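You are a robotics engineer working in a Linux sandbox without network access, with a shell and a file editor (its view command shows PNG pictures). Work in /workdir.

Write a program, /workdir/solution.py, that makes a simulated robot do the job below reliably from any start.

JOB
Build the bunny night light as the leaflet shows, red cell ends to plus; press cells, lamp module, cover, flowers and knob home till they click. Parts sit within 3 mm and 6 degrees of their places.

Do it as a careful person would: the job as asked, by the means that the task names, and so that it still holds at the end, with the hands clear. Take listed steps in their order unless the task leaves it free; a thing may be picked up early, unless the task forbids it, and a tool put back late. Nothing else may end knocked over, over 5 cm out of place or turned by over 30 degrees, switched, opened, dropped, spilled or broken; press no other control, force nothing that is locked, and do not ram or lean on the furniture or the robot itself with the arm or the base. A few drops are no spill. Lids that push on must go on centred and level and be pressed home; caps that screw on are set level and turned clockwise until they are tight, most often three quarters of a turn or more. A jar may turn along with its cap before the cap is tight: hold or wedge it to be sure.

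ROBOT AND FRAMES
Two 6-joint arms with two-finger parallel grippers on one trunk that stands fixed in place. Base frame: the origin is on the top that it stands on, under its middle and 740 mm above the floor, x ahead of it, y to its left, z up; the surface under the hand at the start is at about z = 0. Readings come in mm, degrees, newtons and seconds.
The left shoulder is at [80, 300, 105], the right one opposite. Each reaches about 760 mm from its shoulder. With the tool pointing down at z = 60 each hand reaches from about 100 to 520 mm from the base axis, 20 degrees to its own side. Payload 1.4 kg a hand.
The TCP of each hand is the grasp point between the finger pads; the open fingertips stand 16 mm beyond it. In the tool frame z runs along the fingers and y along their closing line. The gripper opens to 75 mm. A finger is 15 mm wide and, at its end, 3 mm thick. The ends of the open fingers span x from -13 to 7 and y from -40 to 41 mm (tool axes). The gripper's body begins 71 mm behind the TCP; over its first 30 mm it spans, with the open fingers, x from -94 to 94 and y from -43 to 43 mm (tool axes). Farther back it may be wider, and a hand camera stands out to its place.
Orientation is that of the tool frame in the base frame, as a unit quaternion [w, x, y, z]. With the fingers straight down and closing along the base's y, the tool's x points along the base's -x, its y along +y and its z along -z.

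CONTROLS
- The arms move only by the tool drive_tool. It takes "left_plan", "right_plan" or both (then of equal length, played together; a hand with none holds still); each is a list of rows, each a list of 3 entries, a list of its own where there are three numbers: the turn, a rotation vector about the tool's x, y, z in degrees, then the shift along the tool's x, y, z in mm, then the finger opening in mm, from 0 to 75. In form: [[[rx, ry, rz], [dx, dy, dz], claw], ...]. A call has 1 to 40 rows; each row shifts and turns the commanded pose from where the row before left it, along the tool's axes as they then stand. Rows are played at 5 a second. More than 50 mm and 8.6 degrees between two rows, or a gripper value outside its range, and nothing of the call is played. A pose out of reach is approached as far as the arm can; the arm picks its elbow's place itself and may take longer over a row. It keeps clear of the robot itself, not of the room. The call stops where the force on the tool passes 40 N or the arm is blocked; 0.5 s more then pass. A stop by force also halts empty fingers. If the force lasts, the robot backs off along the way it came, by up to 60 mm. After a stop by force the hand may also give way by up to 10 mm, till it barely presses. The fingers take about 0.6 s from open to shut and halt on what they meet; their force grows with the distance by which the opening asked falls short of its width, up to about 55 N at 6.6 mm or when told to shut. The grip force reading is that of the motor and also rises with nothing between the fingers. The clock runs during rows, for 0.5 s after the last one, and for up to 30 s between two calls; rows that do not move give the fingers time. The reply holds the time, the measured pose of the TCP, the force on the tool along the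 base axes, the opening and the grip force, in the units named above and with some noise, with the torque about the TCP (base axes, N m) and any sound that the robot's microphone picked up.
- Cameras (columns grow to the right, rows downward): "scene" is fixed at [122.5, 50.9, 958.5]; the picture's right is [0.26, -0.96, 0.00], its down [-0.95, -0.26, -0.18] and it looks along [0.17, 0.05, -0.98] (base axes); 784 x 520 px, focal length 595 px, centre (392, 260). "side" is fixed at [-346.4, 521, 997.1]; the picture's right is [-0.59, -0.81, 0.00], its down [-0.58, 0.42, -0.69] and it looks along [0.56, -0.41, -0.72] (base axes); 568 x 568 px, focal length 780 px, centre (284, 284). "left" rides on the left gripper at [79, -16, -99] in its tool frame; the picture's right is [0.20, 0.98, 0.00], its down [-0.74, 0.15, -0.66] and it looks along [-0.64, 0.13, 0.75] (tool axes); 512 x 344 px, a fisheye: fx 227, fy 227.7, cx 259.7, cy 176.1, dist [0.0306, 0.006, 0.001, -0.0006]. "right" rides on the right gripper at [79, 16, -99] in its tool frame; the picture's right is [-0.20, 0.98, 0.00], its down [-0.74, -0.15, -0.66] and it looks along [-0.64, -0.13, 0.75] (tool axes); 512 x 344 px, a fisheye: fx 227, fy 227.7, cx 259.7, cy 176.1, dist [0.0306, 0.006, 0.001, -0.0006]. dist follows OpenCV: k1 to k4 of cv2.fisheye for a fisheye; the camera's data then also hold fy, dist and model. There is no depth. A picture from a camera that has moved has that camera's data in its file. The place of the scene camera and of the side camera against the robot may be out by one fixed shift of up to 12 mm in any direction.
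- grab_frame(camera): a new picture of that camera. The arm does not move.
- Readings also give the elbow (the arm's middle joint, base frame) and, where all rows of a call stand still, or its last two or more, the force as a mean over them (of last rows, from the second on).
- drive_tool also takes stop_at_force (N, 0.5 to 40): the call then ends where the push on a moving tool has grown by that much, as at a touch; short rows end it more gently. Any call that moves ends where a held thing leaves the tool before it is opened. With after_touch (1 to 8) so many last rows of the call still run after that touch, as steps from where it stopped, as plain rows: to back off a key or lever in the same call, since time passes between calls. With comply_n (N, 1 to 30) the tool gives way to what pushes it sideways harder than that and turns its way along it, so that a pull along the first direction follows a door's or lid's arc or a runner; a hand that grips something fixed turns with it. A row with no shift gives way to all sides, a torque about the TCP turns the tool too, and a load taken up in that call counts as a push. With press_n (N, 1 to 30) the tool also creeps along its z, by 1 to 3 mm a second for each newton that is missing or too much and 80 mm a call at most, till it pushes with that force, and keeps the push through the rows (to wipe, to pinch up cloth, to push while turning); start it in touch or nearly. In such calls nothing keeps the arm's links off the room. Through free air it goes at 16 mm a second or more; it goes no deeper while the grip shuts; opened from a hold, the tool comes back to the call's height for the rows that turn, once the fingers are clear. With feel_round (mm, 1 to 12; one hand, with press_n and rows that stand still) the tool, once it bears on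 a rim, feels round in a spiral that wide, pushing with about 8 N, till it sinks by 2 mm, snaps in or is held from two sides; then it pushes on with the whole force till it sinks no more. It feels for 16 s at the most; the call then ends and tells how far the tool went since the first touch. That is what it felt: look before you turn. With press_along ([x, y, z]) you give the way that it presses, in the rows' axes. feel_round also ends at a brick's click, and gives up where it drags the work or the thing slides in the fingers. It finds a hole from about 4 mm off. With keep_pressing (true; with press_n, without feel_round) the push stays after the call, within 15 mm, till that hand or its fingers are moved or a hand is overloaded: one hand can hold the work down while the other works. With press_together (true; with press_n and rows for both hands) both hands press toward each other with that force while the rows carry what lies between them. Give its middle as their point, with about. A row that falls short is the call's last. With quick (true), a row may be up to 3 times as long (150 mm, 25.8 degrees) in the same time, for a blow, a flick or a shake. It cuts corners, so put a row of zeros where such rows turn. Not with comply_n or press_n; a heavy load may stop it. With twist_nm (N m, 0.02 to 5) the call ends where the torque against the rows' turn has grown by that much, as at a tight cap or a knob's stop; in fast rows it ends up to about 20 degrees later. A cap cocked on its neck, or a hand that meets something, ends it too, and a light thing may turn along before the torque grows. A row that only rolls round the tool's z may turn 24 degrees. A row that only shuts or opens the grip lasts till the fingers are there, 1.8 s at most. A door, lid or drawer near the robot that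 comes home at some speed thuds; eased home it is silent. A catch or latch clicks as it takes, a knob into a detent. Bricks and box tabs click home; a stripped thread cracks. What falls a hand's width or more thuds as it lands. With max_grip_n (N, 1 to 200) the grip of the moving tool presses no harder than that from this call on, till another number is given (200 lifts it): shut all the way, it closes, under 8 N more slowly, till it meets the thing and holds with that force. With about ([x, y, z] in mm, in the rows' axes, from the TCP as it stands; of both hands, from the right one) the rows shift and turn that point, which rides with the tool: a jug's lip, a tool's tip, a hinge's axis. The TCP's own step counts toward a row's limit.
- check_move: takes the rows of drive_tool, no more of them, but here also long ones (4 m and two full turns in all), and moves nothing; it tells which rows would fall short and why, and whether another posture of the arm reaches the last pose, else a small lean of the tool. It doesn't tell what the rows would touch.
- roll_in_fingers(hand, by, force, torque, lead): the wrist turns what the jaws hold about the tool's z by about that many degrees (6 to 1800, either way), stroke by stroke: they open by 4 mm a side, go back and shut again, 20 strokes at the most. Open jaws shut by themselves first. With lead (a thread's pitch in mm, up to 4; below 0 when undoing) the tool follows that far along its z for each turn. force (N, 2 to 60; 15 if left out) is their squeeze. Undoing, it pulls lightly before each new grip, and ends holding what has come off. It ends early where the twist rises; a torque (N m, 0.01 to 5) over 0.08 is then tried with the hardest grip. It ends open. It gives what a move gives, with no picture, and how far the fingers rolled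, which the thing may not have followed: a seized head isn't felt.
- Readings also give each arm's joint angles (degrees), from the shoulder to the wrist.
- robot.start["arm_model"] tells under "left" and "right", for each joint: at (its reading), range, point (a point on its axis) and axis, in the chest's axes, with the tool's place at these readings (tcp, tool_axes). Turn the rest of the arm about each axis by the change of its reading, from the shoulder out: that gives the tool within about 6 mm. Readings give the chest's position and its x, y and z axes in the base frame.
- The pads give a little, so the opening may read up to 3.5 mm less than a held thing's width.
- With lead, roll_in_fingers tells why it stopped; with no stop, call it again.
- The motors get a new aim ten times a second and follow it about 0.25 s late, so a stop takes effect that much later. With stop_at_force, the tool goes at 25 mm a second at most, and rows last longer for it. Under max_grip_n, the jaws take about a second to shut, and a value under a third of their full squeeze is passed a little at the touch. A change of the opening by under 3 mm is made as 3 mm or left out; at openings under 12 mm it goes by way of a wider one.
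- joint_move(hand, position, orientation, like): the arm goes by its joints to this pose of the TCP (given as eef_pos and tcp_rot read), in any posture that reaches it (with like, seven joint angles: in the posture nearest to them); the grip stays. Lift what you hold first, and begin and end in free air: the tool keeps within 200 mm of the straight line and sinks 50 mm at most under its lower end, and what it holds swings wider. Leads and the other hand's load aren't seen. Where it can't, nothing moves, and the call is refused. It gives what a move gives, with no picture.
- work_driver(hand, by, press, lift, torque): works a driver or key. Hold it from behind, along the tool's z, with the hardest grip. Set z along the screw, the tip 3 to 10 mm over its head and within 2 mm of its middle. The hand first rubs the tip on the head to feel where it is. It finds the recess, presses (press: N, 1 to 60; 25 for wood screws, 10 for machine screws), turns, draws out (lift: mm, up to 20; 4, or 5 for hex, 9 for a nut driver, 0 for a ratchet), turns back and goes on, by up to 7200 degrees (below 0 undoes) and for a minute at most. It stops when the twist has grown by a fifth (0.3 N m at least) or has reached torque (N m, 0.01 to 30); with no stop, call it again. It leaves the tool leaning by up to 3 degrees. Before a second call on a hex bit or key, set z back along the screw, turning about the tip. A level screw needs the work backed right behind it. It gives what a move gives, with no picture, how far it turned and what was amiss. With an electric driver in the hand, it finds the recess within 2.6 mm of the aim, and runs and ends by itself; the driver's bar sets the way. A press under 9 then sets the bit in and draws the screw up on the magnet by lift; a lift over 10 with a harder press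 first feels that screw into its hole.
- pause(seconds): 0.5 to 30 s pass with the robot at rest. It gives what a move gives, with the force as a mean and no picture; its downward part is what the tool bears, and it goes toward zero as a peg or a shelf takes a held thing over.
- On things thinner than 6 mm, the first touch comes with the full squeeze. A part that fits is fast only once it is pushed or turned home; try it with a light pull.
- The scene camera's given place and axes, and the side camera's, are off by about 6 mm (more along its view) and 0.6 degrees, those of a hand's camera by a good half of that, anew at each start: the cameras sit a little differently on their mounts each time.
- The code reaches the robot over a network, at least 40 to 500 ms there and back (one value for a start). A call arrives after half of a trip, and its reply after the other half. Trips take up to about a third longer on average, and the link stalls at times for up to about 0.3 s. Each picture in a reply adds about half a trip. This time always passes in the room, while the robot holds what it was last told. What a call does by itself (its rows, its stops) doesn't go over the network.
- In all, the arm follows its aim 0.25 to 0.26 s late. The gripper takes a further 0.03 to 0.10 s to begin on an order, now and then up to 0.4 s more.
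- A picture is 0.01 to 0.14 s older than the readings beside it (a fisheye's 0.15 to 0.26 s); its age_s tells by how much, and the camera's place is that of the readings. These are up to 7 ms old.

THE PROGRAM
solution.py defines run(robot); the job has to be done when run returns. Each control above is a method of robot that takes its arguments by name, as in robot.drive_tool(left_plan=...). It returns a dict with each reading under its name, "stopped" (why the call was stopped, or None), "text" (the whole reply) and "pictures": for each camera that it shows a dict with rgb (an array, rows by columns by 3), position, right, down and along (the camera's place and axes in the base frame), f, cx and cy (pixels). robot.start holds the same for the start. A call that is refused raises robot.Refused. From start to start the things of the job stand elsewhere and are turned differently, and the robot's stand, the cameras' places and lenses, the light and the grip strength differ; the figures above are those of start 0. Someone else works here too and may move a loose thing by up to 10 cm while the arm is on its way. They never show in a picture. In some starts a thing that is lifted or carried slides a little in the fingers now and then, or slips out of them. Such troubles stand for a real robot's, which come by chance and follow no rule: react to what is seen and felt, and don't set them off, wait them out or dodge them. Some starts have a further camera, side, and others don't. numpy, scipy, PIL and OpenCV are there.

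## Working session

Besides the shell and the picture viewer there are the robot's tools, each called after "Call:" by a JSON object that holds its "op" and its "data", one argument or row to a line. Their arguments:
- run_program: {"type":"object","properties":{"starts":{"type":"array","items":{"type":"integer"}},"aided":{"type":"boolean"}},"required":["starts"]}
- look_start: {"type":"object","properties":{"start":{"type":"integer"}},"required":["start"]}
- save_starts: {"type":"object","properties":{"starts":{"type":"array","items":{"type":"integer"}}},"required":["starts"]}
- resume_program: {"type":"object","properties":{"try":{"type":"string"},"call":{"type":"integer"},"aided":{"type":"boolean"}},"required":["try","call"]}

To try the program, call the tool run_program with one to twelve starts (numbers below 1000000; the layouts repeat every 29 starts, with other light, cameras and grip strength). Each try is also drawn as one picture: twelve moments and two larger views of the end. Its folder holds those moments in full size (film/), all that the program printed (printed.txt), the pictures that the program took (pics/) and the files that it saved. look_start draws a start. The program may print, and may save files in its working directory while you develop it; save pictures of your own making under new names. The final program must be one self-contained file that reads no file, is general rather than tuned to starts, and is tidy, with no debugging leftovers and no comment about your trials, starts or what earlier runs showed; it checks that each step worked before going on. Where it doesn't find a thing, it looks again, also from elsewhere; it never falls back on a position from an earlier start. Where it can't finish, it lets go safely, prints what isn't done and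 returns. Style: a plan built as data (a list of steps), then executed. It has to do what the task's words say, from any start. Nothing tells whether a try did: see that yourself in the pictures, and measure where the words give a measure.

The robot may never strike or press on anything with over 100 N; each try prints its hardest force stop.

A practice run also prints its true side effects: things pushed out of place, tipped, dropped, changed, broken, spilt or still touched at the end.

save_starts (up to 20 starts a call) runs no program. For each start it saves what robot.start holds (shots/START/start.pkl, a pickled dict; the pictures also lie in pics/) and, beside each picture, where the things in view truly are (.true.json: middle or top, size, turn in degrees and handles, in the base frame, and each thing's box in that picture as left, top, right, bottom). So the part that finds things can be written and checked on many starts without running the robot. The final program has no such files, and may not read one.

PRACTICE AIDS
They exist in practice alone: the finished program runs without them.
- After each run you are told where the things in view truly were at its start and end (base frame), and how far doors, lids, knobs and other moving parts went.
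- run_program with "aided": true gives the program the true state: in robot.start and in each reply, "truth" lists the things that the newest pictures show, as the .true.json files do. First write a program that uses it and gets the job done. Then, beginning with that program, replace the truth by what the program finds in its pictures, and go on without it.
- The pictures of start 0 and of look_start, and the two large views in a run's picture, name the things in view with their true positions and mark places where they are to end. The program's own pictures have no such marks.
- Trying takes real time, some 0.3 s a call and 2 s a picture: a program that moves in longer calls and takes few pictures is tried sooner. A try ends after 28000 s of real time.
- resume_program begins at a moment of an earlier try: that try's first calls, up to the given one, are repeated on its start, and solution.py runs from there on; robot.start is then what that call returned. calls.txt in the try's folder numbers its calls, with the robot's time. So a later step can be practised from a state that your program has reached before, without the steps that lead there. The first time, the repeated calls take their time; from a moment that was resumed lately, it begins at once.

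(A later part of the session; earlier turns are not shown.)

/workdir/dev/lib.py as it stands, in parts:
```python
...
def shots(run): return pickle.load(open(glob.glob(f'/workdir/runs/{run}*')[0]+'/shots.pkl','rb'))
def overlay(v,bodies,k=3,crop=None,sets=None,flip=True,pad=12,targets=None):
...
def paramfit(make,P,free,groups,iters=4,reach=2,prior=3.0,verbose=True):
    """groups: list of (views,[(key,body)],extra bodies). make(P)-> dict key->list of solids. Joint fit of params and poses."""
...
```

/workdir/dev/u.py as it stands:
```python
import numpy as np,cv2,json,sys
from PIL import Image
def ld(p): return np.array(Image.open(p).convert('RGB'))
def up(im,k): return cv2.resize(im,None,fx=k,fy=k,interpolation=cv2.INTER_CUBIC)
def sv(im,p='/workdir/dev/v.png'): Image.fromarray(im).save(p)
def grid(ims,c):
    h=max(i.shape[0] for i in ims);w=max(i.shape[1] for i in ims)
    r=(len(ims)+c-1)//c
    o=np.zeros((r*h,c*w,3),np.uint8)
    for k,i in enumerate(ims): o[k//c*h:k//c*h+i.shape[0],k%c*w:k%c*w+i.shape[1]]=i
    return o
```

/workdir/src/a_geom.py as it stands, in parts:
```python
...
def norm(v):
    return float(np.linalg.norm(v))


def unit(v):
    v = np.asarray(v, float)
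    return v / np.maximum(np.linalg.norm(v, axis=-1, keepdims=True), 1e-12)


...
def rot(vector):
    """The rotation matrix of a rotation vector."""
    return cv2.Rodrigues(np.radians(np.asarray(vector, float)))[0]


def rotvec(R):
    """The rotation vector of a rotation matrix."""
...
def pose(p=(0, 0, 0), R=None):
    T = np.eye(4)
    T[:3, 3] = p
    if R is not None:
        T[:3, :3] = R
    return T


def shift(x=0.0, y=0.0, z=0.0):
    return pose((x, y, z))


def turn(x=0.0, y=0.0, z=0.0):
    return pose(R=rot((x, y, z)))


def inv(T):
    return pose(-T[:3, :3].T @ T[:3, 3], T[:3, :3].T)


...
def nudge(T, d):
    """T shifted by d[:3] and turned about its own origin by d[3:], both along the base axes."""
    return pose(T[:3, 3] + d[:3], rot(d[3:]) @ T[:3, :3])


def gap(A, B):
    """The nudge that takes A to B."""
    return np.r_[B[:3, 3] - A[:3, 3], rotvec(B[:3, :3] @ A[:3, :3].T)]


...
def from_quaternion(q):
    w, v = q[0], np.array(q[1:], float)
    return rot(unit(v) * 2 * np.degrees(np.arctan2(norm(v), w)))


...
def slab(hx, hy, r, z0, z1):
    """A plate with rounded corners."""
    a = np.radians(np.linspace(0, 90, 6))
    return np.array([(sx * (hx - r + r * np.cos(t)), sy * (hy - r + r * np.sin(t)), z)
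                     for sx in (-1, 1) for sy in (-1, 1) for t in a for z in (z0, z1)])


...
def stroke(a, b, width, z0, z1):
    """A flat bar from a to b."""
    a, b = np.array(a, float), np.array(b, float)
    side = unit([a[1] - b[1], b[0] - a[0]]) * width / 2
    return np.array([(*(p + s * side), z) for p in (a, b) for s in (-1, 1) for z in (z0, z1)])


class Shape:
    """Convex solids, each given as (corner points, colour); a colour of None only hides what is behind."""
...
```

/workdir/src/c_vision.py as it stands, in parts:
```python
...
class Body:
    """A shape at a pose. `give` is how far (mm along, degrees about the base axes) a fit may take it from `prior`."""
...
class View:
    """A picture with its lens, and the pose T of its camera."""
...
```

View /workdir/dev/v.png

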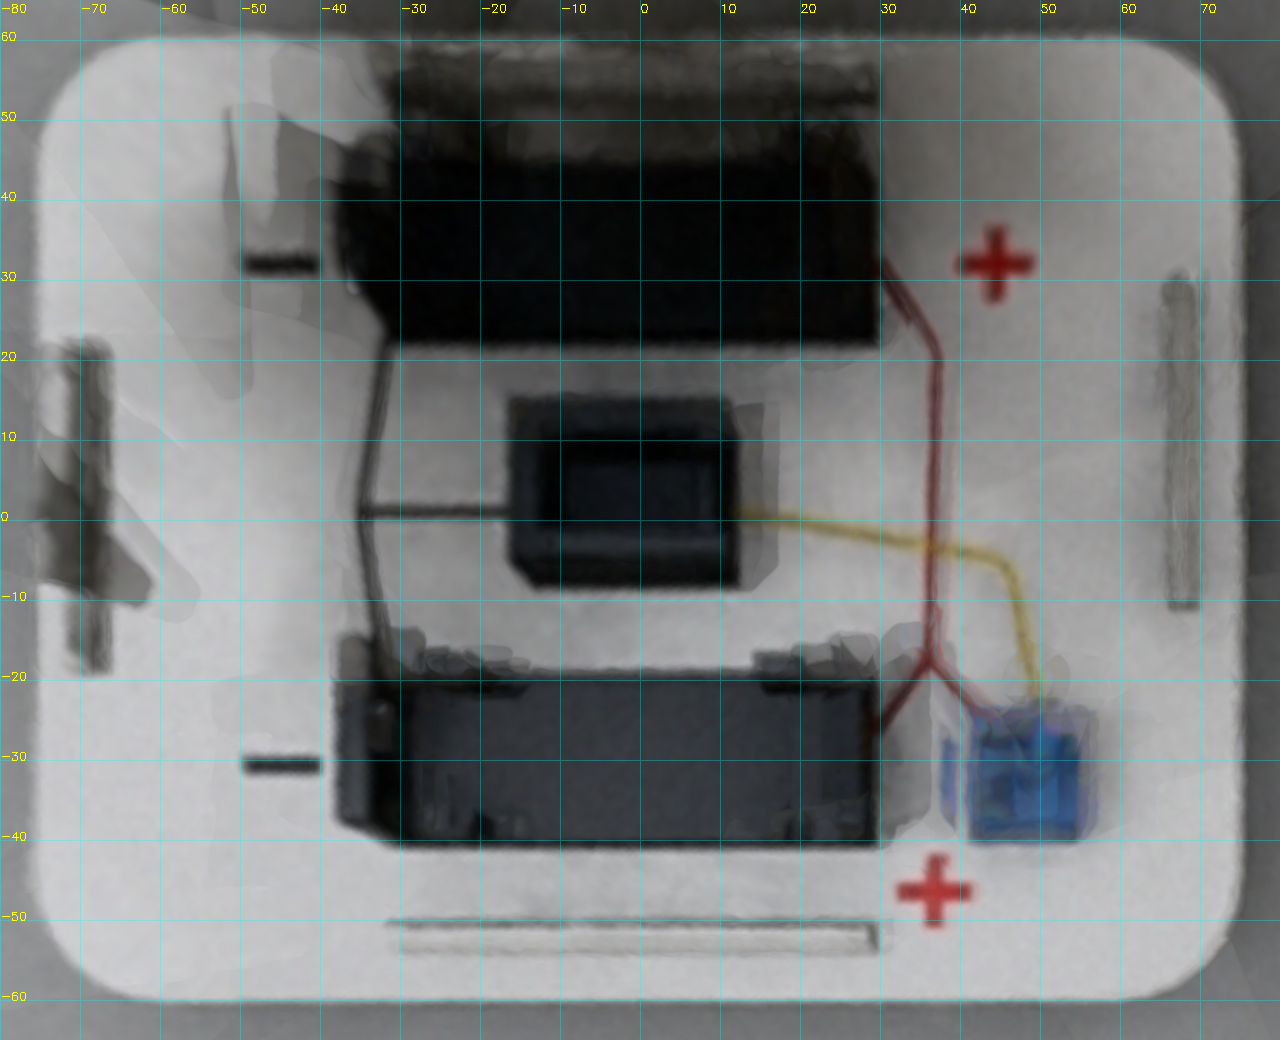

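```bash
cd /workdir; cat > dev/head1.py <<'E'
import pickle
from PIL import Image
np.set_printoptions(precision=1,suppress=True,linewidth=160)
DOWN=turn(y=180)
J6=[0,1,3,4,5,6]
class Kin:
    def __init__(s,st,h):
        m=st['arm_model'][h]; c=np.array(st['chest position'])
        s.at=np.array(m['at'])[J6]; s.rng=np.array(m['range'])[J6]
        s.pt=np.array(m['point'])[J6]+c; s.ax=unit(np.array(m['axis'])[J6])
        u,_,vt=np.linalg.svd(np.array(m['tool_axes']).T)
        s.T0=pose(np.array(m['tcp'])+c,u@vt)
    def fk(s,q,full=False):
        A=np.eye(3);t=np.zeros(3);P=[];W=[]
        for i in range(6):
            P.append(A@s.pt[i]+t);W.append(A@s.ax[i])
            r=rot(s.ax[i]*(q[i]-s.at[i]))
            t=t+A@(s.pt[i]-r@s.pt[i]);A=A@r
        T=pose(t,A)@s.T0
        return (T,np.array(P),np.array(W)) if full else T
    def ik(s,T,q=None):
        q=s.at.copy() if q is None else np.array(q,float)
        for i in range(60):
            A,P,W=s.fk(q,True)
            e=gap(A,T)*[1,1,1,3.5,3.5,3.5]
            if norm(e)<.005:break
            J=np.vstack([np.cross(W,A[:3,3]-P).T*np.pi/180,W.T*3.5])
            d=np.linalg.solve(J.T@J+.005*np.eye(6),J.T@e)
            q+=d*min(1,20/np.abs(d).max())
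        return q
class B:
    def __init__(s,robot):
        s.rb=robot;s.r=robot.start;s.op={'left':75,'right':75};s.shots={};s.log=[]
        s.k={h:Kin(robot.start,h) for h in s.op};s.cmd={h:s.T(h) for h in s.op}
        s.shots['start']={k:v for k,v in robot.start.items()}
    def T(s,h): return pose(s.r[h+'_eef_pos'],from_quaternion(s.r[h+'_tcp_rot']))
    def q(s,h): return np.array(s.r[h+'_joint angles'])[J6]
    def note(s):
        ex=[l for l in s.r['text'].split('\n') if not l.startswith(('left_','right_','chest','t:')) and 'joints allow' not in l]
        if ex or s.r['stopped']: print('  !!',ex,s.r['stopped'])
    def play(s,h,Ts,op=None,**k):
        if op is not None:s.op[h]=op
        rows=[];c=s.cmd[h]
        for T in Ts:
            D=inv(c)@T;rows.append([rotvec(D).tolist(),D[:3,3].tolist(),s.op[h]]);c=T
        s.r=s.rb.drive_tool(**{h+'_plan':rows},**k);s.cmd[h]=c;s.note()
        s.log.append((h,Ts,s.T(h),{k:v for k,v in s.r.items() if k not in('pictures','text')}))
    def jm(s,h,T):
        v=rotvec(T);a=np.radians(norm(v))/2
        s.r=s.rb.joint_move(hand=h,position=T[:3,3].tolist(),orientation=[float(np.cos(a))]+(unit(v)*np.sin(a)).tolist());s.cmd[h]=T;s.note()
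        s.log.append((h,[T],s.T(h),{k:v for k,v in s.r.items() if k not in('pictures','text')}))
    def go(s,h,T,op=None,step=35,hold=1,say=True,**k):
        c=s.cmd[h];d=gap(c,T)
        n=int(max(norm(d[:3])/step,norm(d[3:])/7))+1
        s.play(h,[nudge(c,d*(i+1)/n) for i in range(n)]+[T]*hold,op,**k)
        if say:print(h,T[:3,3],'err',gap(T,s.T(h)),'F',s.r[h+'_force'],'op',s.r[h+'_opening'],s.r[h+'_gripper_force'])
    def snap(s,c,n):
        r=s.rb.grab_frame(camera=c); s.shots[n]=dict(pic=r['pictures'][c],cam=c,read={k:v for k,v in s.r.items() if k not in('pictures','text')},truth=r.get('truth'))
        return r
    def save(s):
        s.shots['log']=s.log;pickle.dump(s.shots,open('shots.pkl','wb'))
def tool(p,yaw=0,tilt=0): return pose(p)@turn(z=yaw)@turn(y=-tilt)@DOWN
E
cat src/a_geom.py dev/head1.py > solution.py; cat >> solution.py <<'E'
def run(robot):
    b=B(robot);rng=np.random.default_rng(1)
    base=[t for t in robot.start['truth'] if t['name']=='night light base'][0]['centre']
    h='right'
    T0=tool([300,-60,100],40,10)
    b.jm(h,tool([380,-280,120],0,5))
    b.go(h,T0)
    b.snap(h,'own75')
    for i in range(25):
        b.go(h,nudge(T0,rng.normal(0,1,6)*[6,6,6,1.5,1.5,1.5]),hold=0,say=False)
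    k=b.k[h]
    for amps in ([1.2,-1,.8,-.6,.45,-.3,.2,-.1,0],[1.5,1.5,-1.2,-1.2,.9,.9,-.6,-.6,.4,.4,-.25,-.25,.1,.1,0],[2,-1.8,1.6,-1.4,1.2,-1,.85,-.7,.6,-.5,.4,-.3,.2,-.1,0]):
      for i in range(6):
        T=nudge(T0,rng.normal(0,1,6)*[6,6,6,1,1,1]);q=k.ik(T,b.q(h))
        b.play(h,[T]+[k.fk(q+a*np.array([1,1,-1,1,1,1])) for a in amps])
        print('dith',gap(T,b.T(h)),(k.ik(b.T(h),q)-q).round(2).tolist())
    # calibration poses
    for h,az0,(sx,sy) in (('right',50,(60,-300)),('left',-48,(60,300))):
        k=b.k[h];n=0
        az0=np.degrees(np.arctan2(base[1]-sy,base[0]-sx))
        while n<16:
            T=tool([base[0]+rng.uniform(-45,45),base[1]+rng.uniform(-45,45),rng.uniform(90,150)],az0+rng.uniform(-85,85),rng.uniform(0,30))
            q=k.ik(T,b.q(h))
            ok=lambda q:(q>k.rng[:,0]+2).all() and (q<k.rng[:,1]-2).all()
            if not ok(q):continue
            q0=k.ik(b.cmd[h],b.q(h));m=int(np.abs(q-q0).max()/4)+2
            if m>38:continue
            b.play(h,[k.fk(q0+(q-q0)*(i+1)/m) for i in range(m)]+[T])
            b.snap(h,f'{h[0]}{n}')
            if n%4==0:
                for j in range(2):
                    b.go(h,nudge(T,rng.normal(0,1,6)*[5,5,5,1,1,1]*.8),say=False);b.snap(h,f'{h[0]}{n}_{j}')
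            n+=1
        q=k.at;q0=k.ik(b.cmd[h],b.q(h));m=int(np.abs(q-q0).max()/4)+2
        b.play(h,[k.fk(q0+(q-q0)*(i+1)/m) for i in range(m)])
    b.save()
E
```

```text
(no output)
```

Call:
{"op": "run_program", "data": {
  "starts": [0,9,12],
  "aided": true
}}

```text
start 0: the program ran to its end; ended at 253 s after 144 calls; force stops 0; side effects: none; picture: runs/005_start0/film.png
truly, at the start (base frame, mm): night light base middle [306.0, 31.0, 29.0], turned -91.0 degrees; yellow diffuser middle [384.0, -213.0, 27.0], turned -85.0 degrees; hollow bunny shade middle [217.0, 200.0, 47.0], turned -71.0 degrees; battery cell middle [298.0, -117.0, 16.0], turned -87.0 degrees; battery cell middle [343.0, -115.0, 16.0], turned -87.0 degrees; lamp module middle [319.0, -211.0, 25.0], turned -87.0 degrees; green lamp cover middle [381.0, 245.0, 32.0], turned -89.0 degrees; wooden dimmer knob middle [397.0, -147.0, 18.0], turned -87.0 degrees; pink flower peg middle [450.0, -103.0, 16.0], turned -87.0 degrees; pink flower peg middle [454.0, -158.0, 16.0], turned -87.0 degrees; pink flower peg middle [457.0, -213.0, 16.0], turned -87.0 degrees; night light cover board middle [331.0, 245.0, 5.0], turned -89.0 degrees; night light fittings board middle [376.0, -168.0, 6.0], turned -87.0 degrees; night light leaflet middle [609.0, 37.0, 133.0], turned -82.0 degrees
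truly, at the end (base frame, mm): night light base middle [306.0, 31.0, 29.0], turned -91.0 degrees; yellow diffuser middle [384.0, -213.0, 27.0], turned -85.0 degrees; hollow bunny shade middle [217.0, 200.0, 47.0], turned -71.0 degrees; battery cell middle [298.0, -117.0, 16.0], turned -87.0 degrees; battery cell middle [343.0, -115.0, 16.0], turned -87.0 degrees; lamp module middle [319.0, -211.0, 25.0], turned -87.0 degrees; green lamp cover middle [381.0, 245.0, 32.0], turned -89.0 degrees; wooden dimmer knob middle [397.0, -147.0, 18.0], turned -87.0 degrees; pink flower peg middle [450.0, -103.0, 16.0], turned -87.0 degrees; pink flower peg middle [454.0, -158.0, 16.0], turned -87.0 degrees; pink flower peg middle [457.0, -213.0, 16.0], turned -87.0 degrees; night light cover board middle [331.0, 245.0, 5.0], turned -89.0 degrees; night light fittings board middle [376.0, -168.0, 6.0], turned -87.0 degrees; night light leaflet middle [609.0, 37.0, 133.0], turned -82.0 degrees
right [300. -60. 100.] err [-4.3 -5.4  1.7 -0.2  0.6  0.1] F [-0.3, -0.7, -1.2] op 75.0 0.1
dith [-1.   0.3  0.2  0.   0.1  0.1] [0.11, -0.03, -0.01, 0.13, -0.09, -0.02]
dith [-0.2 -0.3 -1.2 -0.3  0.1  0. ] [0.08, 0.22, -0.0, 0.07, 0.17, 0.04]
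dith [ 1.6  0.6 -1.2 -0.  -0.  -0.1] [-0.09, 0.34, -0.17, -0.19, 0.03, -0.04]
dith [-0.3 -1.3 -2.3 -0.4  0.3 -0. ] [-0.06, 0.23, 0.23, 0.03, 0.11, -0.04]
dith [ 0.1  0.5 -0.7  0.   0.2  0.1] [-0.04, 0.25, -0.17, 0.06, -0.2, -0.11]
dith [-0.5 -0.7 -2.2 -0.4  0.3  0.2] [0.02, 0.31, 0.1, 0.06, 0.03, -0.21]
dith [-0.4  0.1 -1.8 -0.2 -0.1  0. ] [0.15, 0.05, 0.34, -0.32, 0.21, 0.1]
dith [-1.1  0.3 -0.1  0.   0.  -0.1] [0.14, -0.14, 0.18, -0.05, 0.03, 0.25]
dith [ 0.6 -0.3 -0.8 -0.1  0.  -0.1] [-0.1, 0.12, 0.02, -0.07, 0.01, -0.03]
dith [-1.5 -1.2 -2.6 -0.2  0.1  0.2] [0.07, -0.16, 0.78, -0.43, 0.02, -0.16]
dith [ 0.1 -0.6 -2.4 -0.5  0.3 -0.1] [-0.02, 0.44, -0.02, 0.1, 0.14, 0.05]
dith [ 0.8  0.5  0.7  0.1 -0.   0. ] [-0.07, 0.08, -0.26, 0.05, -0.09, -0.1]
dith [-1.2 -0.2 -2.5 -0.3  0.2 -0.2] [0.15, 0.18, 0.35, -0.16, 0.14, 0.33]
dith [ 0.9  0.9 -1.  -0.1 -0.   0.1] [0.04, 0.29, -0.14, -0.14, 0.05, -0.1]
dith [-0.2  0.3 -0.6 -0.1  0.1  0.1] [0.06, 0.15, -0.05, 0.03, -0.04, -0.06]
dith [-0.5  0.6 -1.7  0.  -0.1  0.2] [0.13, -0.03, 0.43, -0.47, -0.01, -0.06]
dith [-0.7 -0.7  0.2 -0.2 -0.   0.2] [0.07, -0.09, 0.06, 0.17, 0.1, -0.18]
dith [-1.2  0.4 -0.6  0.2  0.   0.1] [0.12, -0.23, 0.42, -0.3, -0.13, -0.0]

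start 9: the program ran to its end; ended at 238 s after 144 calls; force stops 0; side effects: none; picture: runs/005_start9/film.png
truly, at the start (base frame, mm): night light base middle [293.0, 50.0, 29.0], turned -81.0 degrees; yellow diffuser middle [360.0, -199.0, 27.0], turned -85.0 degrees; hollow bunny shade middle [258.0, 243.0, 47.0], turned -83.0 degrees; battery cell middle [274.0, -104.0, 16.0], turned -86.0 degrees; battery cell middle [319.0, -101.0, 16.0], turned -86.0 degrees; lamp module middle [295.0, -198.0, 25.0], turned -86.0 degrees; green lamp cover middle [396.0, 243.0, 32.0], turned 97.0 degrees; wooden dimmer knob middle [373.0, -133.0, 18.0], turned -86.0 degrees; pink flower peg middle [427.0, -89.0, 16.0], turned -86.0 degrees; pink flower peg middle [430.0, -144.0, 16.0], turned -86.0 degrees; pink flower peg middle [434.0, -199.0, 16.0], turned -86.0 degrees; night light cover board middle [341.0, 276.0, 5.0], turned -88.0 degrees; night light fittings board middle [353.0, -154.0, 6.0], turned -86.0 degrees; night light leaflet middle [588.0, -4.0, 133.0], turned -87.0 degrees
truly, at the end (base frame, mm): night light base middle [293.0, 50.0, 29.0], turned -81.0 degrees; yellow diffuser middle [360.0, -199.0, 27.0], turned -85.0 degrees; hollow bunny shade middle [258.0, 243.0, 47.0], turned -83.0 degrees; battery cell middle [274.0, -104.0, 16.0], turned -86.0 degrees; battery cell middle [319.0, -101.0, 16.0], turned -86.0 degrees; lamp module middle [295.0, -198.0, 25.0], turned -86.0 degrees; green lamp cover middle [396.0, 243.0, 32.0], turned 97.0 degrees; wooden dimmer knob middle [373.0, -133.0, 18.0], turned -86.0 degrees; pink flower peg middle [427.0, -89.0, 16.0], turned -86.0 degrees; pink flower peg middle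 [430.0, -144.0, 16.0], turned -86.0 degrees; pink flower peg middle [434.0, -199.0, 16.0], turned -86.0 degrees; night light cover board middle [341.0, 276.0, 5.0], turned -88.0 degrees; night light fittings board middle [353.0, -154.0, 6.0], turned -86.0 degrees; night light leaflet middle [588.0, -4.0, 133.0], turned -87.0 degrees
right [300. -60. 100.] err [-3.2 -2.7 -0.6 -0.2  0.7 -0.1] F [-0.5, -0.1, -0.9] op 75.0 0.1
dith [ 0.3  0.3 -0.4  0.1  0.2  0.1] [-0.09, 0.14, -0.09, -0.01, -0.22, -0.11]
dith [-0.5 -1.5 -1.9 -0.4  0.2  0.2] [-0.04, 0.1, 0.31, -0.03, 0.09, -0.22]
dith [-1.  -1.7 -0.6 -0.1  0.2  0.1] [-0.1, -0.23, 0.44, -0.01, -0.07, -0.15]
dith [-0.6  0.6 -1.4 -0.1  0.1  0.1] [0.15, 0.18, 0.09, -0.08, 0.02, 0.03]
dith [-0.1  0.9 -1.  -0.  -0.   0.1] [0.13, 0.14, 0.04, -0.19, 0.02, -0.0]
dith [-0.2 -0.1 -1.9 -0.4  0.1  0.2] [0.12, 0.39, -0.07, 0.09, 0.2, -0.12]
dith [-1.  -0.3 -1.7 -0.1  0.2  0.3] [0.05, -0.0, 0.39, -0.21, -0.14, -0.23]
dith [-1.  -1.2 -1.8 -0.2  0.3 -0. ] [-0.05, 0.02, 0.38, -0.05, -0.03, -0.05]
dith [-1.1  0.4 -1.6  0.   0.1  0.1] [0.14, -0.08, 0.46, -0.36, -0.06, 0.07]
dith [ 0.9 -0.1 -0.8  0.1 -0.3 -0.1] [-0.07, -0.1, 0.31, -0.48, 0.12, 0.06]
dith [ 0.1  1.4  0.2  0.2 -0.1  0.1] [0.14, 0.04, -0.11, -0.13, -0.02, 0.07]
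dith [-1.   0.3 -1.6  0.1  0.2  0. ] [0.07, 0.01, 0.35, -0.28, -0.16, 0.09]
dith [-0.6  0.1 -1.9 -0.2  0.2 -0.1] [0.07, 0.26, 0.1, -0.05, 0.01, 0.15]
dith [ 0.3 -0.5 -0.9 -0.1  0.1 -0.1] [-0.1, 0.07, 0.1, -0.06, -0.0, 0.02]
dith [-0.2  0.3 -0.8 -0.   0.   0.1] [0.08, 0.07, 0.1, -0.13, 0.02, -0.01]
dith [-0.3 -0.6 -2.1 -0.3  0.2 -0.1] [-0.02, 0.2, 0.23, -0.1, 0.05, 0.04]
dith [-0.7  0.6 -1.8 -0.2  0.  -0. ] [0.2, 0.15, 0.21, -0.22, 0.15, 0.2]
dith [-0.4 -0.4 -2.2 -0.3  0.1 -0. ] [0.08, 0.17, 0.28, -0.16, 0.19, 0.08]

start 12: the program ran to its end; ended at 255 s after 144 calls; force stops 0; side effects: none; picture: runs/005_start12/film.png
truly, at the start (base frame, mm): night light base middle [299.0, 8.0, 29.0], turned -91.0 degrees; yellow diffuser middle [340.0, -257.0, 27.0], turned -89.0 degrees; hollow bunny shade middle [415.0, 314.0, 47.0], turned -66.0 degrees; battery cell middle [262.0, -156.0, 16.0], turned -91.0 degrees; battery cell middle [306.0, -157.0, 16.0], turned -91.0 degrees; lamp module middle [275.0, -251.0, 25.0], turned -91.0 degrees; green lamp cover middle [401.0, 167.0, 32.0], turned 1.0 degrees; wooden dimmer knob middle [358.0, -193.0, 18.0], turned -91.0 degrees; pink flower peg middle [415.0, -154.0, 16.0], turned -91.0 degrees; pink flower peg middle [414.0, -209.0, 16.0], turned -91.0 degrees; pink flower peg middle [413.0, -263.0, 16.0], turned -91.0 degrees; night light cover board middle [355.0, 221.0, 5.0], turned -87.0 degrees; night light fittings board middle [336.0, -212.0, 6.0], turned -91.0 degrees; night light leaflet middle [619.0, 4.0, 133.0], turned -89.0 degrees
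truly, at the end (base frame, mm): night light base middle [217.0, -7.0, 29.0], turned -81.0 degrees; yellow diffuser middle [340.0, -257.0, 27.0], turned -89.0 degrees; hollow bunny shade middle [415.0, 314.0, 47.0], turned -66.0 degrees; battery cell middle [262.0, -156.0, 16.0], turned -91.0 degrees; battery cell middle [306.0, -157.0, 16.0], turned -91.0 degrees; lamp module middle [275.0, -251.0, 25.0], turned -91.0 degrees; green lamp cover middle [401.0, 167.0, 32.0], turned 1.0 degrees; wooden dimmer knob middle [358.0, -193.0, 18.0], turned -91.0 degrees; pink flower peg middle [415.0, -154.0, 16.0], turned -91.0 degrees; pink flower peg middle [414.0, -209.0, 16.0], turned -91.0 degrees; pink flower peg middle [413.0, -263.0, 16.0], turned -91.0 degrees; night light cover board middle [355.0, 221.0, 5.0], turned -87.0 degrees; night light fittings board middle [336.0, -212.0, 6.0], turned -91.0 degrees; night light leaflet middle [619.0, 4.0, 133.0], turned -89.0 degrees
right [300. -60. 100.] err [-3.6 -3.2  1.1  0.   0.4  0.2] F [-1.6, -1.1, -0.1] op 74.9 0.1
dith [-1.1 -1.7 -0.4 -0.3  0.3  0. ] [-0.06, -0.07, 0.17, 0.27, 0.01, -0.09]
dith [-0.4  0.  -0.4 -0.1  0.2  0. ] [0.04, 0.12, -0.07, 0.13, -0.04, 0.01]
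dith [ 0.5  0.2 -0.   0.1 -0.1 -0. ] [-0.04, -0.06, 0.07, -0.19, -0.02, -0.02]
dith [ 0.1 -0.  -1.2 -0.2  0.2 -0. ] [-0.03, 0.29, -0.1, 0.1, -0.04, -0.0]
dith [-0.9 -0.9 -1.6 -0.4  0.1 -0.1] [0.1, 0.08, 0.27, 0.0, 0.25, 0.21]
dith [ 0.1  1.  -1.7 -0.2  0.2  0. ] [0.1, 0.5, -0.25, 0.06, 0.01, 0.1]
dith [-1.2 -0.8 -1.  -0.1  0.2 -0.2] [0.02, -0.08, 0.33, -0.02, 0.01, 0.25]
dith [-0.7 -0.2 -1.3  0.   0.  -0.1] [0.04, -0.13, 0.45, -0.32, 0.02, 0.15]
dith [-0.8 -0.2 -1.6 -0.1  0.1  0. ] [0.06, 0.02, 0.32, -0.16, -0.02, 0.02]
dith [-1.5 -1.5 -0.6 -0.1  0.1  0.2] [-0.02, -0.3, 0.5, -0.06, -0.1, -0.23]
dith [ 0.4  0.8 -0.6  0.1 -0.3 -0. ] [0.1, -0.05, 0.19, -0.39, 0.13, 0.12]
dith [ 0.4  0.   0.   0.1 -0.   0. ] [-0.08, -0.05, 0.06, -0.15, -0.09, -0.11]
dith [ 0.  -0.2 -1.7 -0.1  0.1  0.2] [-0.04, 0.16, 0.19, -0.19, -0.08, -0.21]
dith [ 0.2 -0.6 -1.4 -0.3  0.1 -0. ] [-0.02, 0.24, 0.0, 0.07, 0.16, -0.01]
dith [-0.6  0.  -1.3 -0.   0.   0.1] [0.09, -0.03, 0.33, -0.27, 0.02, 0.0]
dith [ 0.   0.5 -1.1 -0.1  0.   0.2] [0.09, 0.17, 0.04, -0.12, 0.04, -0.1]
dith [-0.6 -0.  -1.9 -0.2  0.1  0.1] [0.1, 0.18, 0.21, -0.14, 0.07, 0.0]
dith [-0.5  0.3 -1.6 -0.3 -0.  -0.1] [0.19, 0.16, 0.16, -0.13, 0.27, 0.29]
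```

```bash
cd /workdir/dev; cat >> lib.py <<'E'
_g={}
exec(open('/workdir/src/a_geom.py').read()+open('/workdir/dev/head1.py').read(),_g);Kin=_g['Kin'];J6=_g['J6']
np.set_printoptions(precision=2,suppress=True,linewidth=170)
E
cat > fr.py <<'E'
from lib import *
import matplotlib;matplotlib.use('Agg');import matplotlib.pyplot as plt
fig,ax=plt.subplots(2,6,figsize=(16,6))
for run in('005_start0','005_start9','005_start12'):
    S=shots(run);k=Kin(S['start'],'right');L=S['log']
    prev=None;D=[]
    for h,Ts,T,r in L[1:27]:
        q0=np.array(r['right_joint angles'])[J6];q=k.ik(T,q0);c=k.ik(Ts[-1],q0)
        if prev is not None:D.append(np.r_[c-prev,q-prev,q-c])
        prev=q
    D=np.array(D)
    for j in range(6):
        ax[0,j].plot(D[:,j],D[:,6+j],'.');ax[1,j].plot(D[:,j],D[:,12+j],'.');ax[0,j].grid(True);ax[1,j].grid(True)
plt.tight_layout();plt.savefig('v.png',dpi=90)
E
python3 fr.py
```

```text
Traceback (most recent call last):
  File "/workdir/dev/fr.py", line 2, in <module>
    import matplotlib;matplotlib.use('Agg');import matplotlib.pyplot as plt
    ^^^^^^^^^^^^^^^^^
ModuleNotFoundError: No module named 'matplotlib'
```

View /workdir/dev/v.png

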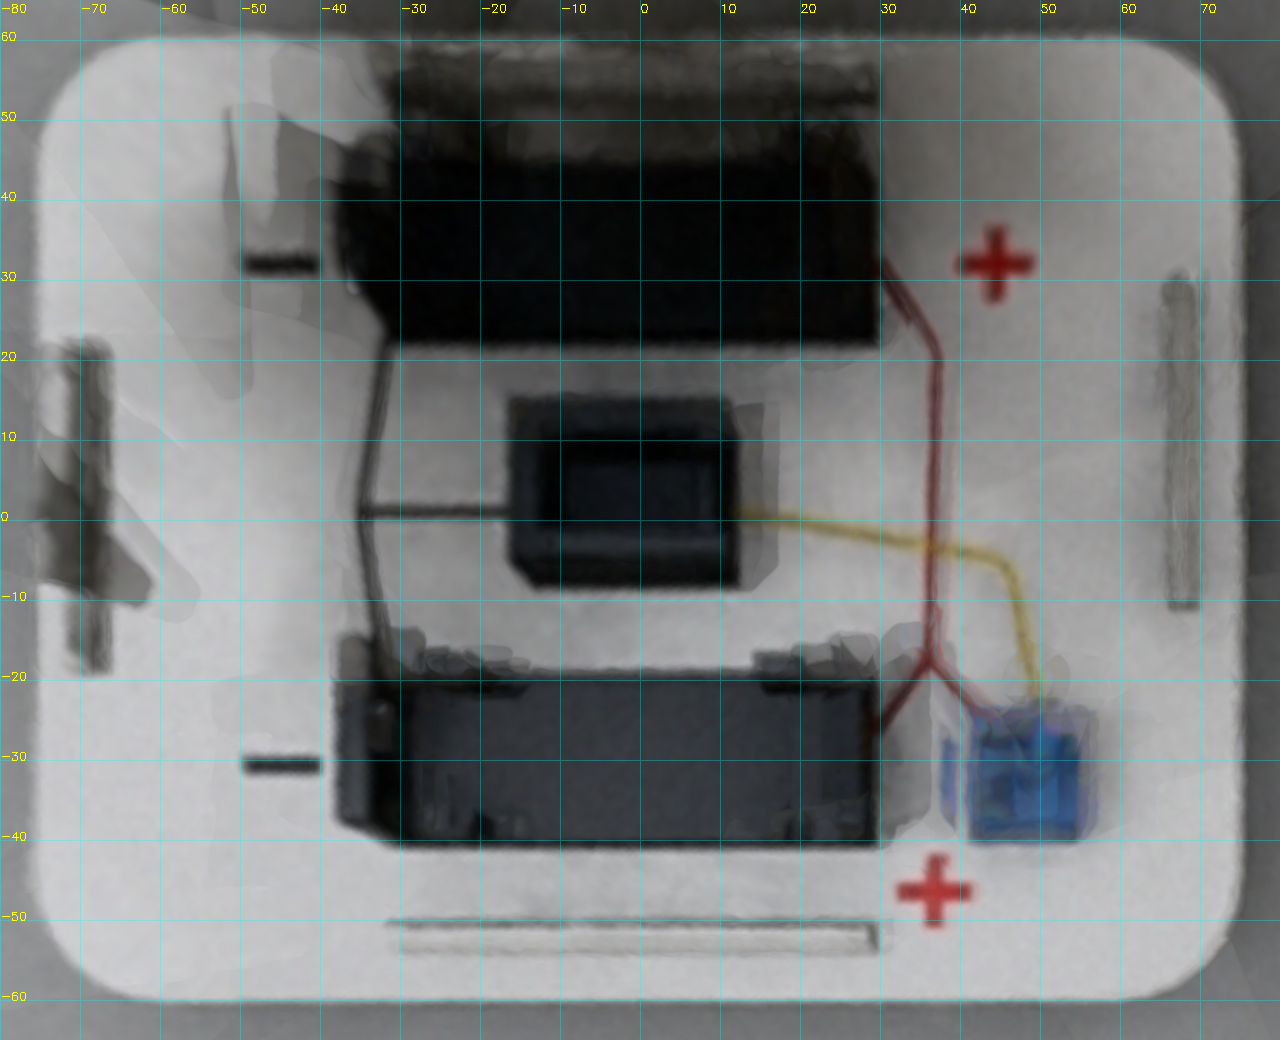

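```bash
cd /workdir/dev; cat >> u.py <<'E'
COL=[(220,0,0),(0,140,0),(0,0,230),(200,120,0),(150,0,150),(0,150,150)]
def plot(series,title='',w=260,h=220,line=False):
    im=np.full((h,w,3),255,'u1');X=np.concatenate([np.array(s[0],float) for s in series]);Y=np.concatenate([np.array(s[1],float) for s in series])
    def f(a,n):
        lo,hi=a.min(),a.max()+1e-9;return lambda v:(v-lo)/(hi-lo)*(n-40)+28,lo,hi
    fx,x0,x1=f(X,w);fy,y0,y1=f(Y,h)
    for lo,hi,isx in((x0,x1,1),(y0,y1,0)):
        st=10**np.floor(np.log10((hi-lo)/2.5));st*=1 if (hi-lo)/st<7 else 2 if (hi-lo)/st<14 else 5
        for v in np.arange(np.ceil(lo/st)*st,hi,st):
            if isx:cv2.line(im,(int(fx(v)),0),(int(fx(v)),h),(225,)*3);cv2.putText(im,'%g'%round(v,4),(int(fx(v))-8,h-4),0,.35,(0,0,0))
            else:cv2.line(im,(0,h-int(fy(v))),(w,h-int(fy(v))),(225,)*3);cv2.putText(im,'%g'%round(v,4),(0,h-int(fy(v))+3),0,.35,(0,0,0))
    for k,(x,y) in enumerate(series):
        p=[(int(fx(a)),h-int(fy(b))) for a,b in zip(x,y)]
        for i,a in enumerate(p):
            cv2.circle(im,a,2,COL[k%6],-1)
            if line and i:cv2.line(im,p[i-1],a,COL[k%6])
    cv2.putText(im,title,(40,11),0,.4,(0,0,0));return im
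E
cat > fr.py <<'E'
from lib import *
A=[]
for run in('005_start0','005_start9','005_start12'):
    S=shots(run);k=Kin(S['start'],'right');L=S['log']
    prev=None;D=[]
    for h,Ts,T,r in L[1:27]:
        q0=np.array(r['right_joint angles'])[J6];q=k.ik(T,q0);c=k.ik(Ts[-1],q0)
        if prev is not None:D.append(np.r_[c-prev,q-prev,q-c])
        prev=q
    A.append(np.array(D))
sv(grid([plot([(D[:,j],D[:,12+j]) for D in A],f'j{j+1} err vs cmd-prev',400,260) for j in range(6)],3))
E
python3 fr.py
```

```text
(no output)
```

View /workdir/dev/v.png

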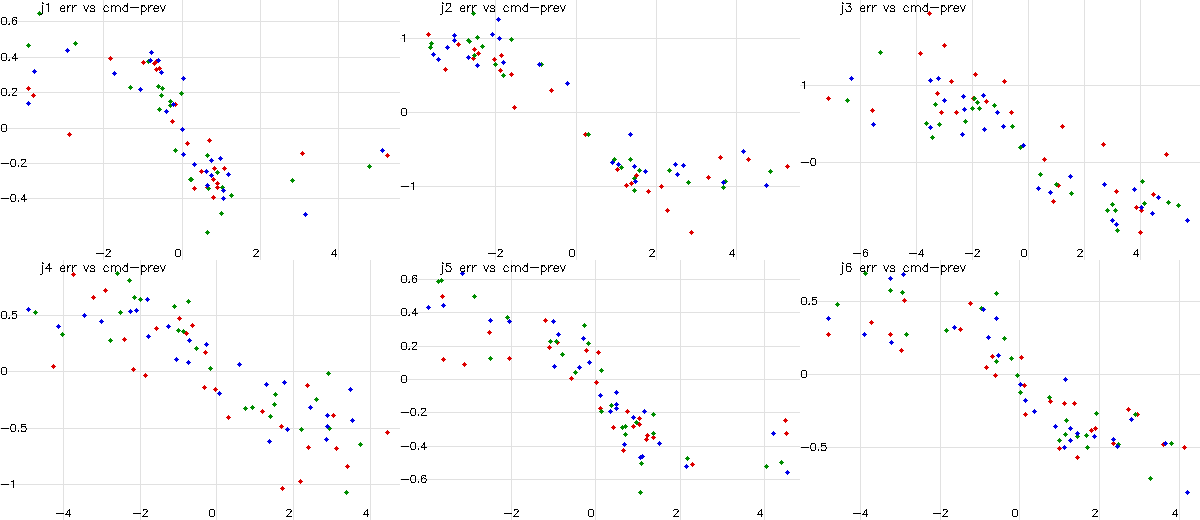

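```bash
cd /workdir/dev; cat > base3.py <<'E'
from lib import *
W=(225,225,222);K=(42,44,50);RED=(200,45,45);BL=(50,105,175);ST=(190,190,195);Y=(215,185,60);WK=(60,60,60)
def make(P):
    globals().update(P)
    s=[(slab(75,60,cr,h-6,h),W)]
    for cy in(y1,-y1):
        s+=[(box((-x1,x1),(cy-hw,cy+hw),(h,h+hf)),K),(box((-x1,-x1+wt),(cy-hw,cy+hw),(h,h+hh)),K),(box((x1-wt,x1),(cy-hw,cy+hw),(h,h+hh)),K)]
        s+=[(box((a*c0,a*c1),(cy+b*d0,cy+b*d1),(h,h+ch)),K) for a in(-1,1) for b in(-1,1)]
        s+=[(box((mx-4.5,mx+4.5),(cy-1.1,cy+1.1),(h,h+.2)),K)]
    for x,y in((ax,ay),(bx,by)):
        s+=[(box((x-4.5,x+4.5),(y-1.1,y+1.1),(h,h+.2)),RED),(box((x-1.1,x+1.1),(y-4.5,y+4.5),(h,h+.2)),RED)]
    s+=[(box((-sl,sl),(-sw,sw),(h,h+sh)),K),(box((px-pw,px+pw),(py-pw,py+pw),(h,h+ph)),BL),(rod(sr,h+ph,st,px,py),ST)]
    s+=[(stroke(a,b,1.3,h+wz,h+wz+.3),c) for a,b,c in[((k0,0),(k1,25),WK),((k0,0),(k1,-25),WK),((k0,0),(-12,0),WK),((r0,20),(r1,-18),RED)]]
    return {'base':s}
P=dict(cr=16,h=10,y1=31.2,x1=29.8,hw=10.9,hf=1.5,wt=3.5,hh=16.7,sl=12.9,sw=9.3,sh=9.8,px=48.1,py=-34.3,pw=6.75,ph=12,sr=2.8,st=58,c0=15,c1=22,d0=7.5,d1=10,ch=9,mx=-45,ax=44.3,ay=31.3,bx=36.8,by=-47,k0=-34.5,k1=-31,r0=37,r1=36,wz=.5)
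def truthT(t,name):
    x=[x for x in t if x['name']==name][0];return shift(*x['centre'][:2],0)@turn(z=x['yaw'])
if __name__=='__main__':
    b=Body(Shape(make(P)['base']),np.eye(4));G=[];out={}
    for run in('005_start0','005_start9'):
        S=shots(run);TB=truthT(S['start']['truth'],'night light base')
        b=Body(Shape(make(P)['base']),TB)
        for n,s in S.items():
            if n in('start','log','own75'):continue
            v=View(s['pic'],[5,5,5,3,3,3])
            best=None
            for d in ([0,0,0],[2,0,0],[-2,0,0],[0,2,0],[0,-2,0],[3,3,0],[-3,3,0],[3,-3,0],[-3,-3,0]):
                v.T=v.prior@turn(*d);fit([v],[b],(14,14,10,8,5,3,2))
                if best is None or b.seen>best[0]:best=(b.seen,v.T,b.edges)
                if b.seen>.62:break
            v.T=best[1];print(n,round(best[0],2),best[2],end='; ')
            if best[0]>.45:G.append(([v],[('base',b)],[]));out[run,n]=v
    paramfit(make,P,[k for k in P if k not in('st',)],G,iters=6,reach=2)
    pickle.dump((P,{k:v.T for k,v in out.items()}),open('base3.pkl','wb'))
    sv(grid([overlay(g[0][0],[g[1][0][1]],3) for g in G[3::17][:6]],3))
E
time python3 base3.py
```

```text
r0 0.85 598; r0_0 0.86 621; r0_1 0.89 582; r1 0.9 322; r2 0.67 686; r3 0.72 681; r4 0.73 691; r4_0 0.76 665; r4_1 0.75 686; r5 0.61 701; r6 0.79 630; r7 0.69 633; r8 0.68 697; r8_0 0.71 689; r8_1 0.69 686; r9 0.77 466; r10 0.82 584; r11 0.8 672; r12 0.72 777; r12_0 0.71 786; r12_1 0.72 741; r13 0.82 536; r14 0.72 554; r15 0.67 746; l0 0.78 712; l0_0 0.77 727; l0_1 0.82 713; l1 0.82 734; l2 0.84 548; l3 0.61 773; l4 0.64 659; l4_0 0.64 648; l4_1 0.64 636; l5 0.82 682; l6 0.77 593; l7 0.3 490; l8 0.73 684; l8_0 0.72 646; l8_1 0.76 638; l9 0.67 620; l10 0.75 587; l11 0.72 680; l12 0.82 760; l12_0 0.83 744; l12_1 0.82 775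; l13 0.82 711; l14 0.84 669; l15 0.82 506; r0 0.88 608; r0_0 0.87 619; r0_1 0.88 590; r1 0.9 394; r2 0.63 694; r3 0.69 693; r4 0.73 706; r4_0 0.76 685; r4_1 0.76 685; r5 0.62 716; r6 0.66 653; r7 0.7 647; r8 0.65 688; r8_0 0.67 696; r8_1 0.66 678; r9 0.71 647; r10 0.8 623; r11 0.81 701; r12 0.68 776; r12_0 0.64 781; r12_1 0.71 731; r13 0.7 647; r14 0.58 803; r15 0.62 782; l0 0.82 608; l0_0 0.8 606; l0_1 0.81 605; l1 0.82 546; l2 0.67 780; l3 0.68 650; l4 0.82 760; l4_0 0.82 729; l4_1 0.8 753; l5 0.72 510; l6 0.75 454; l7 0.77 675; l8 0.83 716; l8_0 0.83 715; l8_1 0.82 729; l9 0.83 652; l10 0.78 712; l11 0.81 720; l12 0.71 465; l12_0 0.71 439; l12_1 0.7 428; l13 0.82 652; l14 0.82 528; l15 0.74 423; 0 n 61890 mad 0.339 seen 0.746 step 0.8
1 n 62156 mad 0.288 seen 0.77 step 0.6
2 n 62297 mad 0.268 seen 0.777 step 0.47
3 n 62607 mad 0.258 seen 0.777 step 0.45
4 n 62658 mad 0.252 seen 0.776 step 0.43
5 n 62638 mad 0.245 seen 0.777 step 0.5
cr=16.00(0.06), h=13.03(0.14), y1=31.10(0.01), x1=29.81(0.01), hw=10.42(0.01), hf=0.91(0.04), wt=3.75(0.02), hh=16.06(0.04), sl=12.81(0.02), sw=9.27(0.02), sh=9.68(0.04), px=48.22(0.03), py=-34.09(0.03), pw=6.68(0.02), ph=11.60(0.08), sr=2.80(0.02), c0=16.18(0.03), c1=21.93(0.03), d0=7.62(0.04), d1=10.25(0.02), ch=11.03(0.05), mx=-44.37(0.04), ax=44.49(0.06), ay=31.06(0.06), bx=36.89(0.06), by=-46.75(0.06), k0=-34.15(0.03), k1=-30.28(0.03), r0=37.20(0.10), r1=36.19(0.09), wz=0.64(0.04)
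real	0m41.172s
user	0m49.283s
sys	0m2.513s
```

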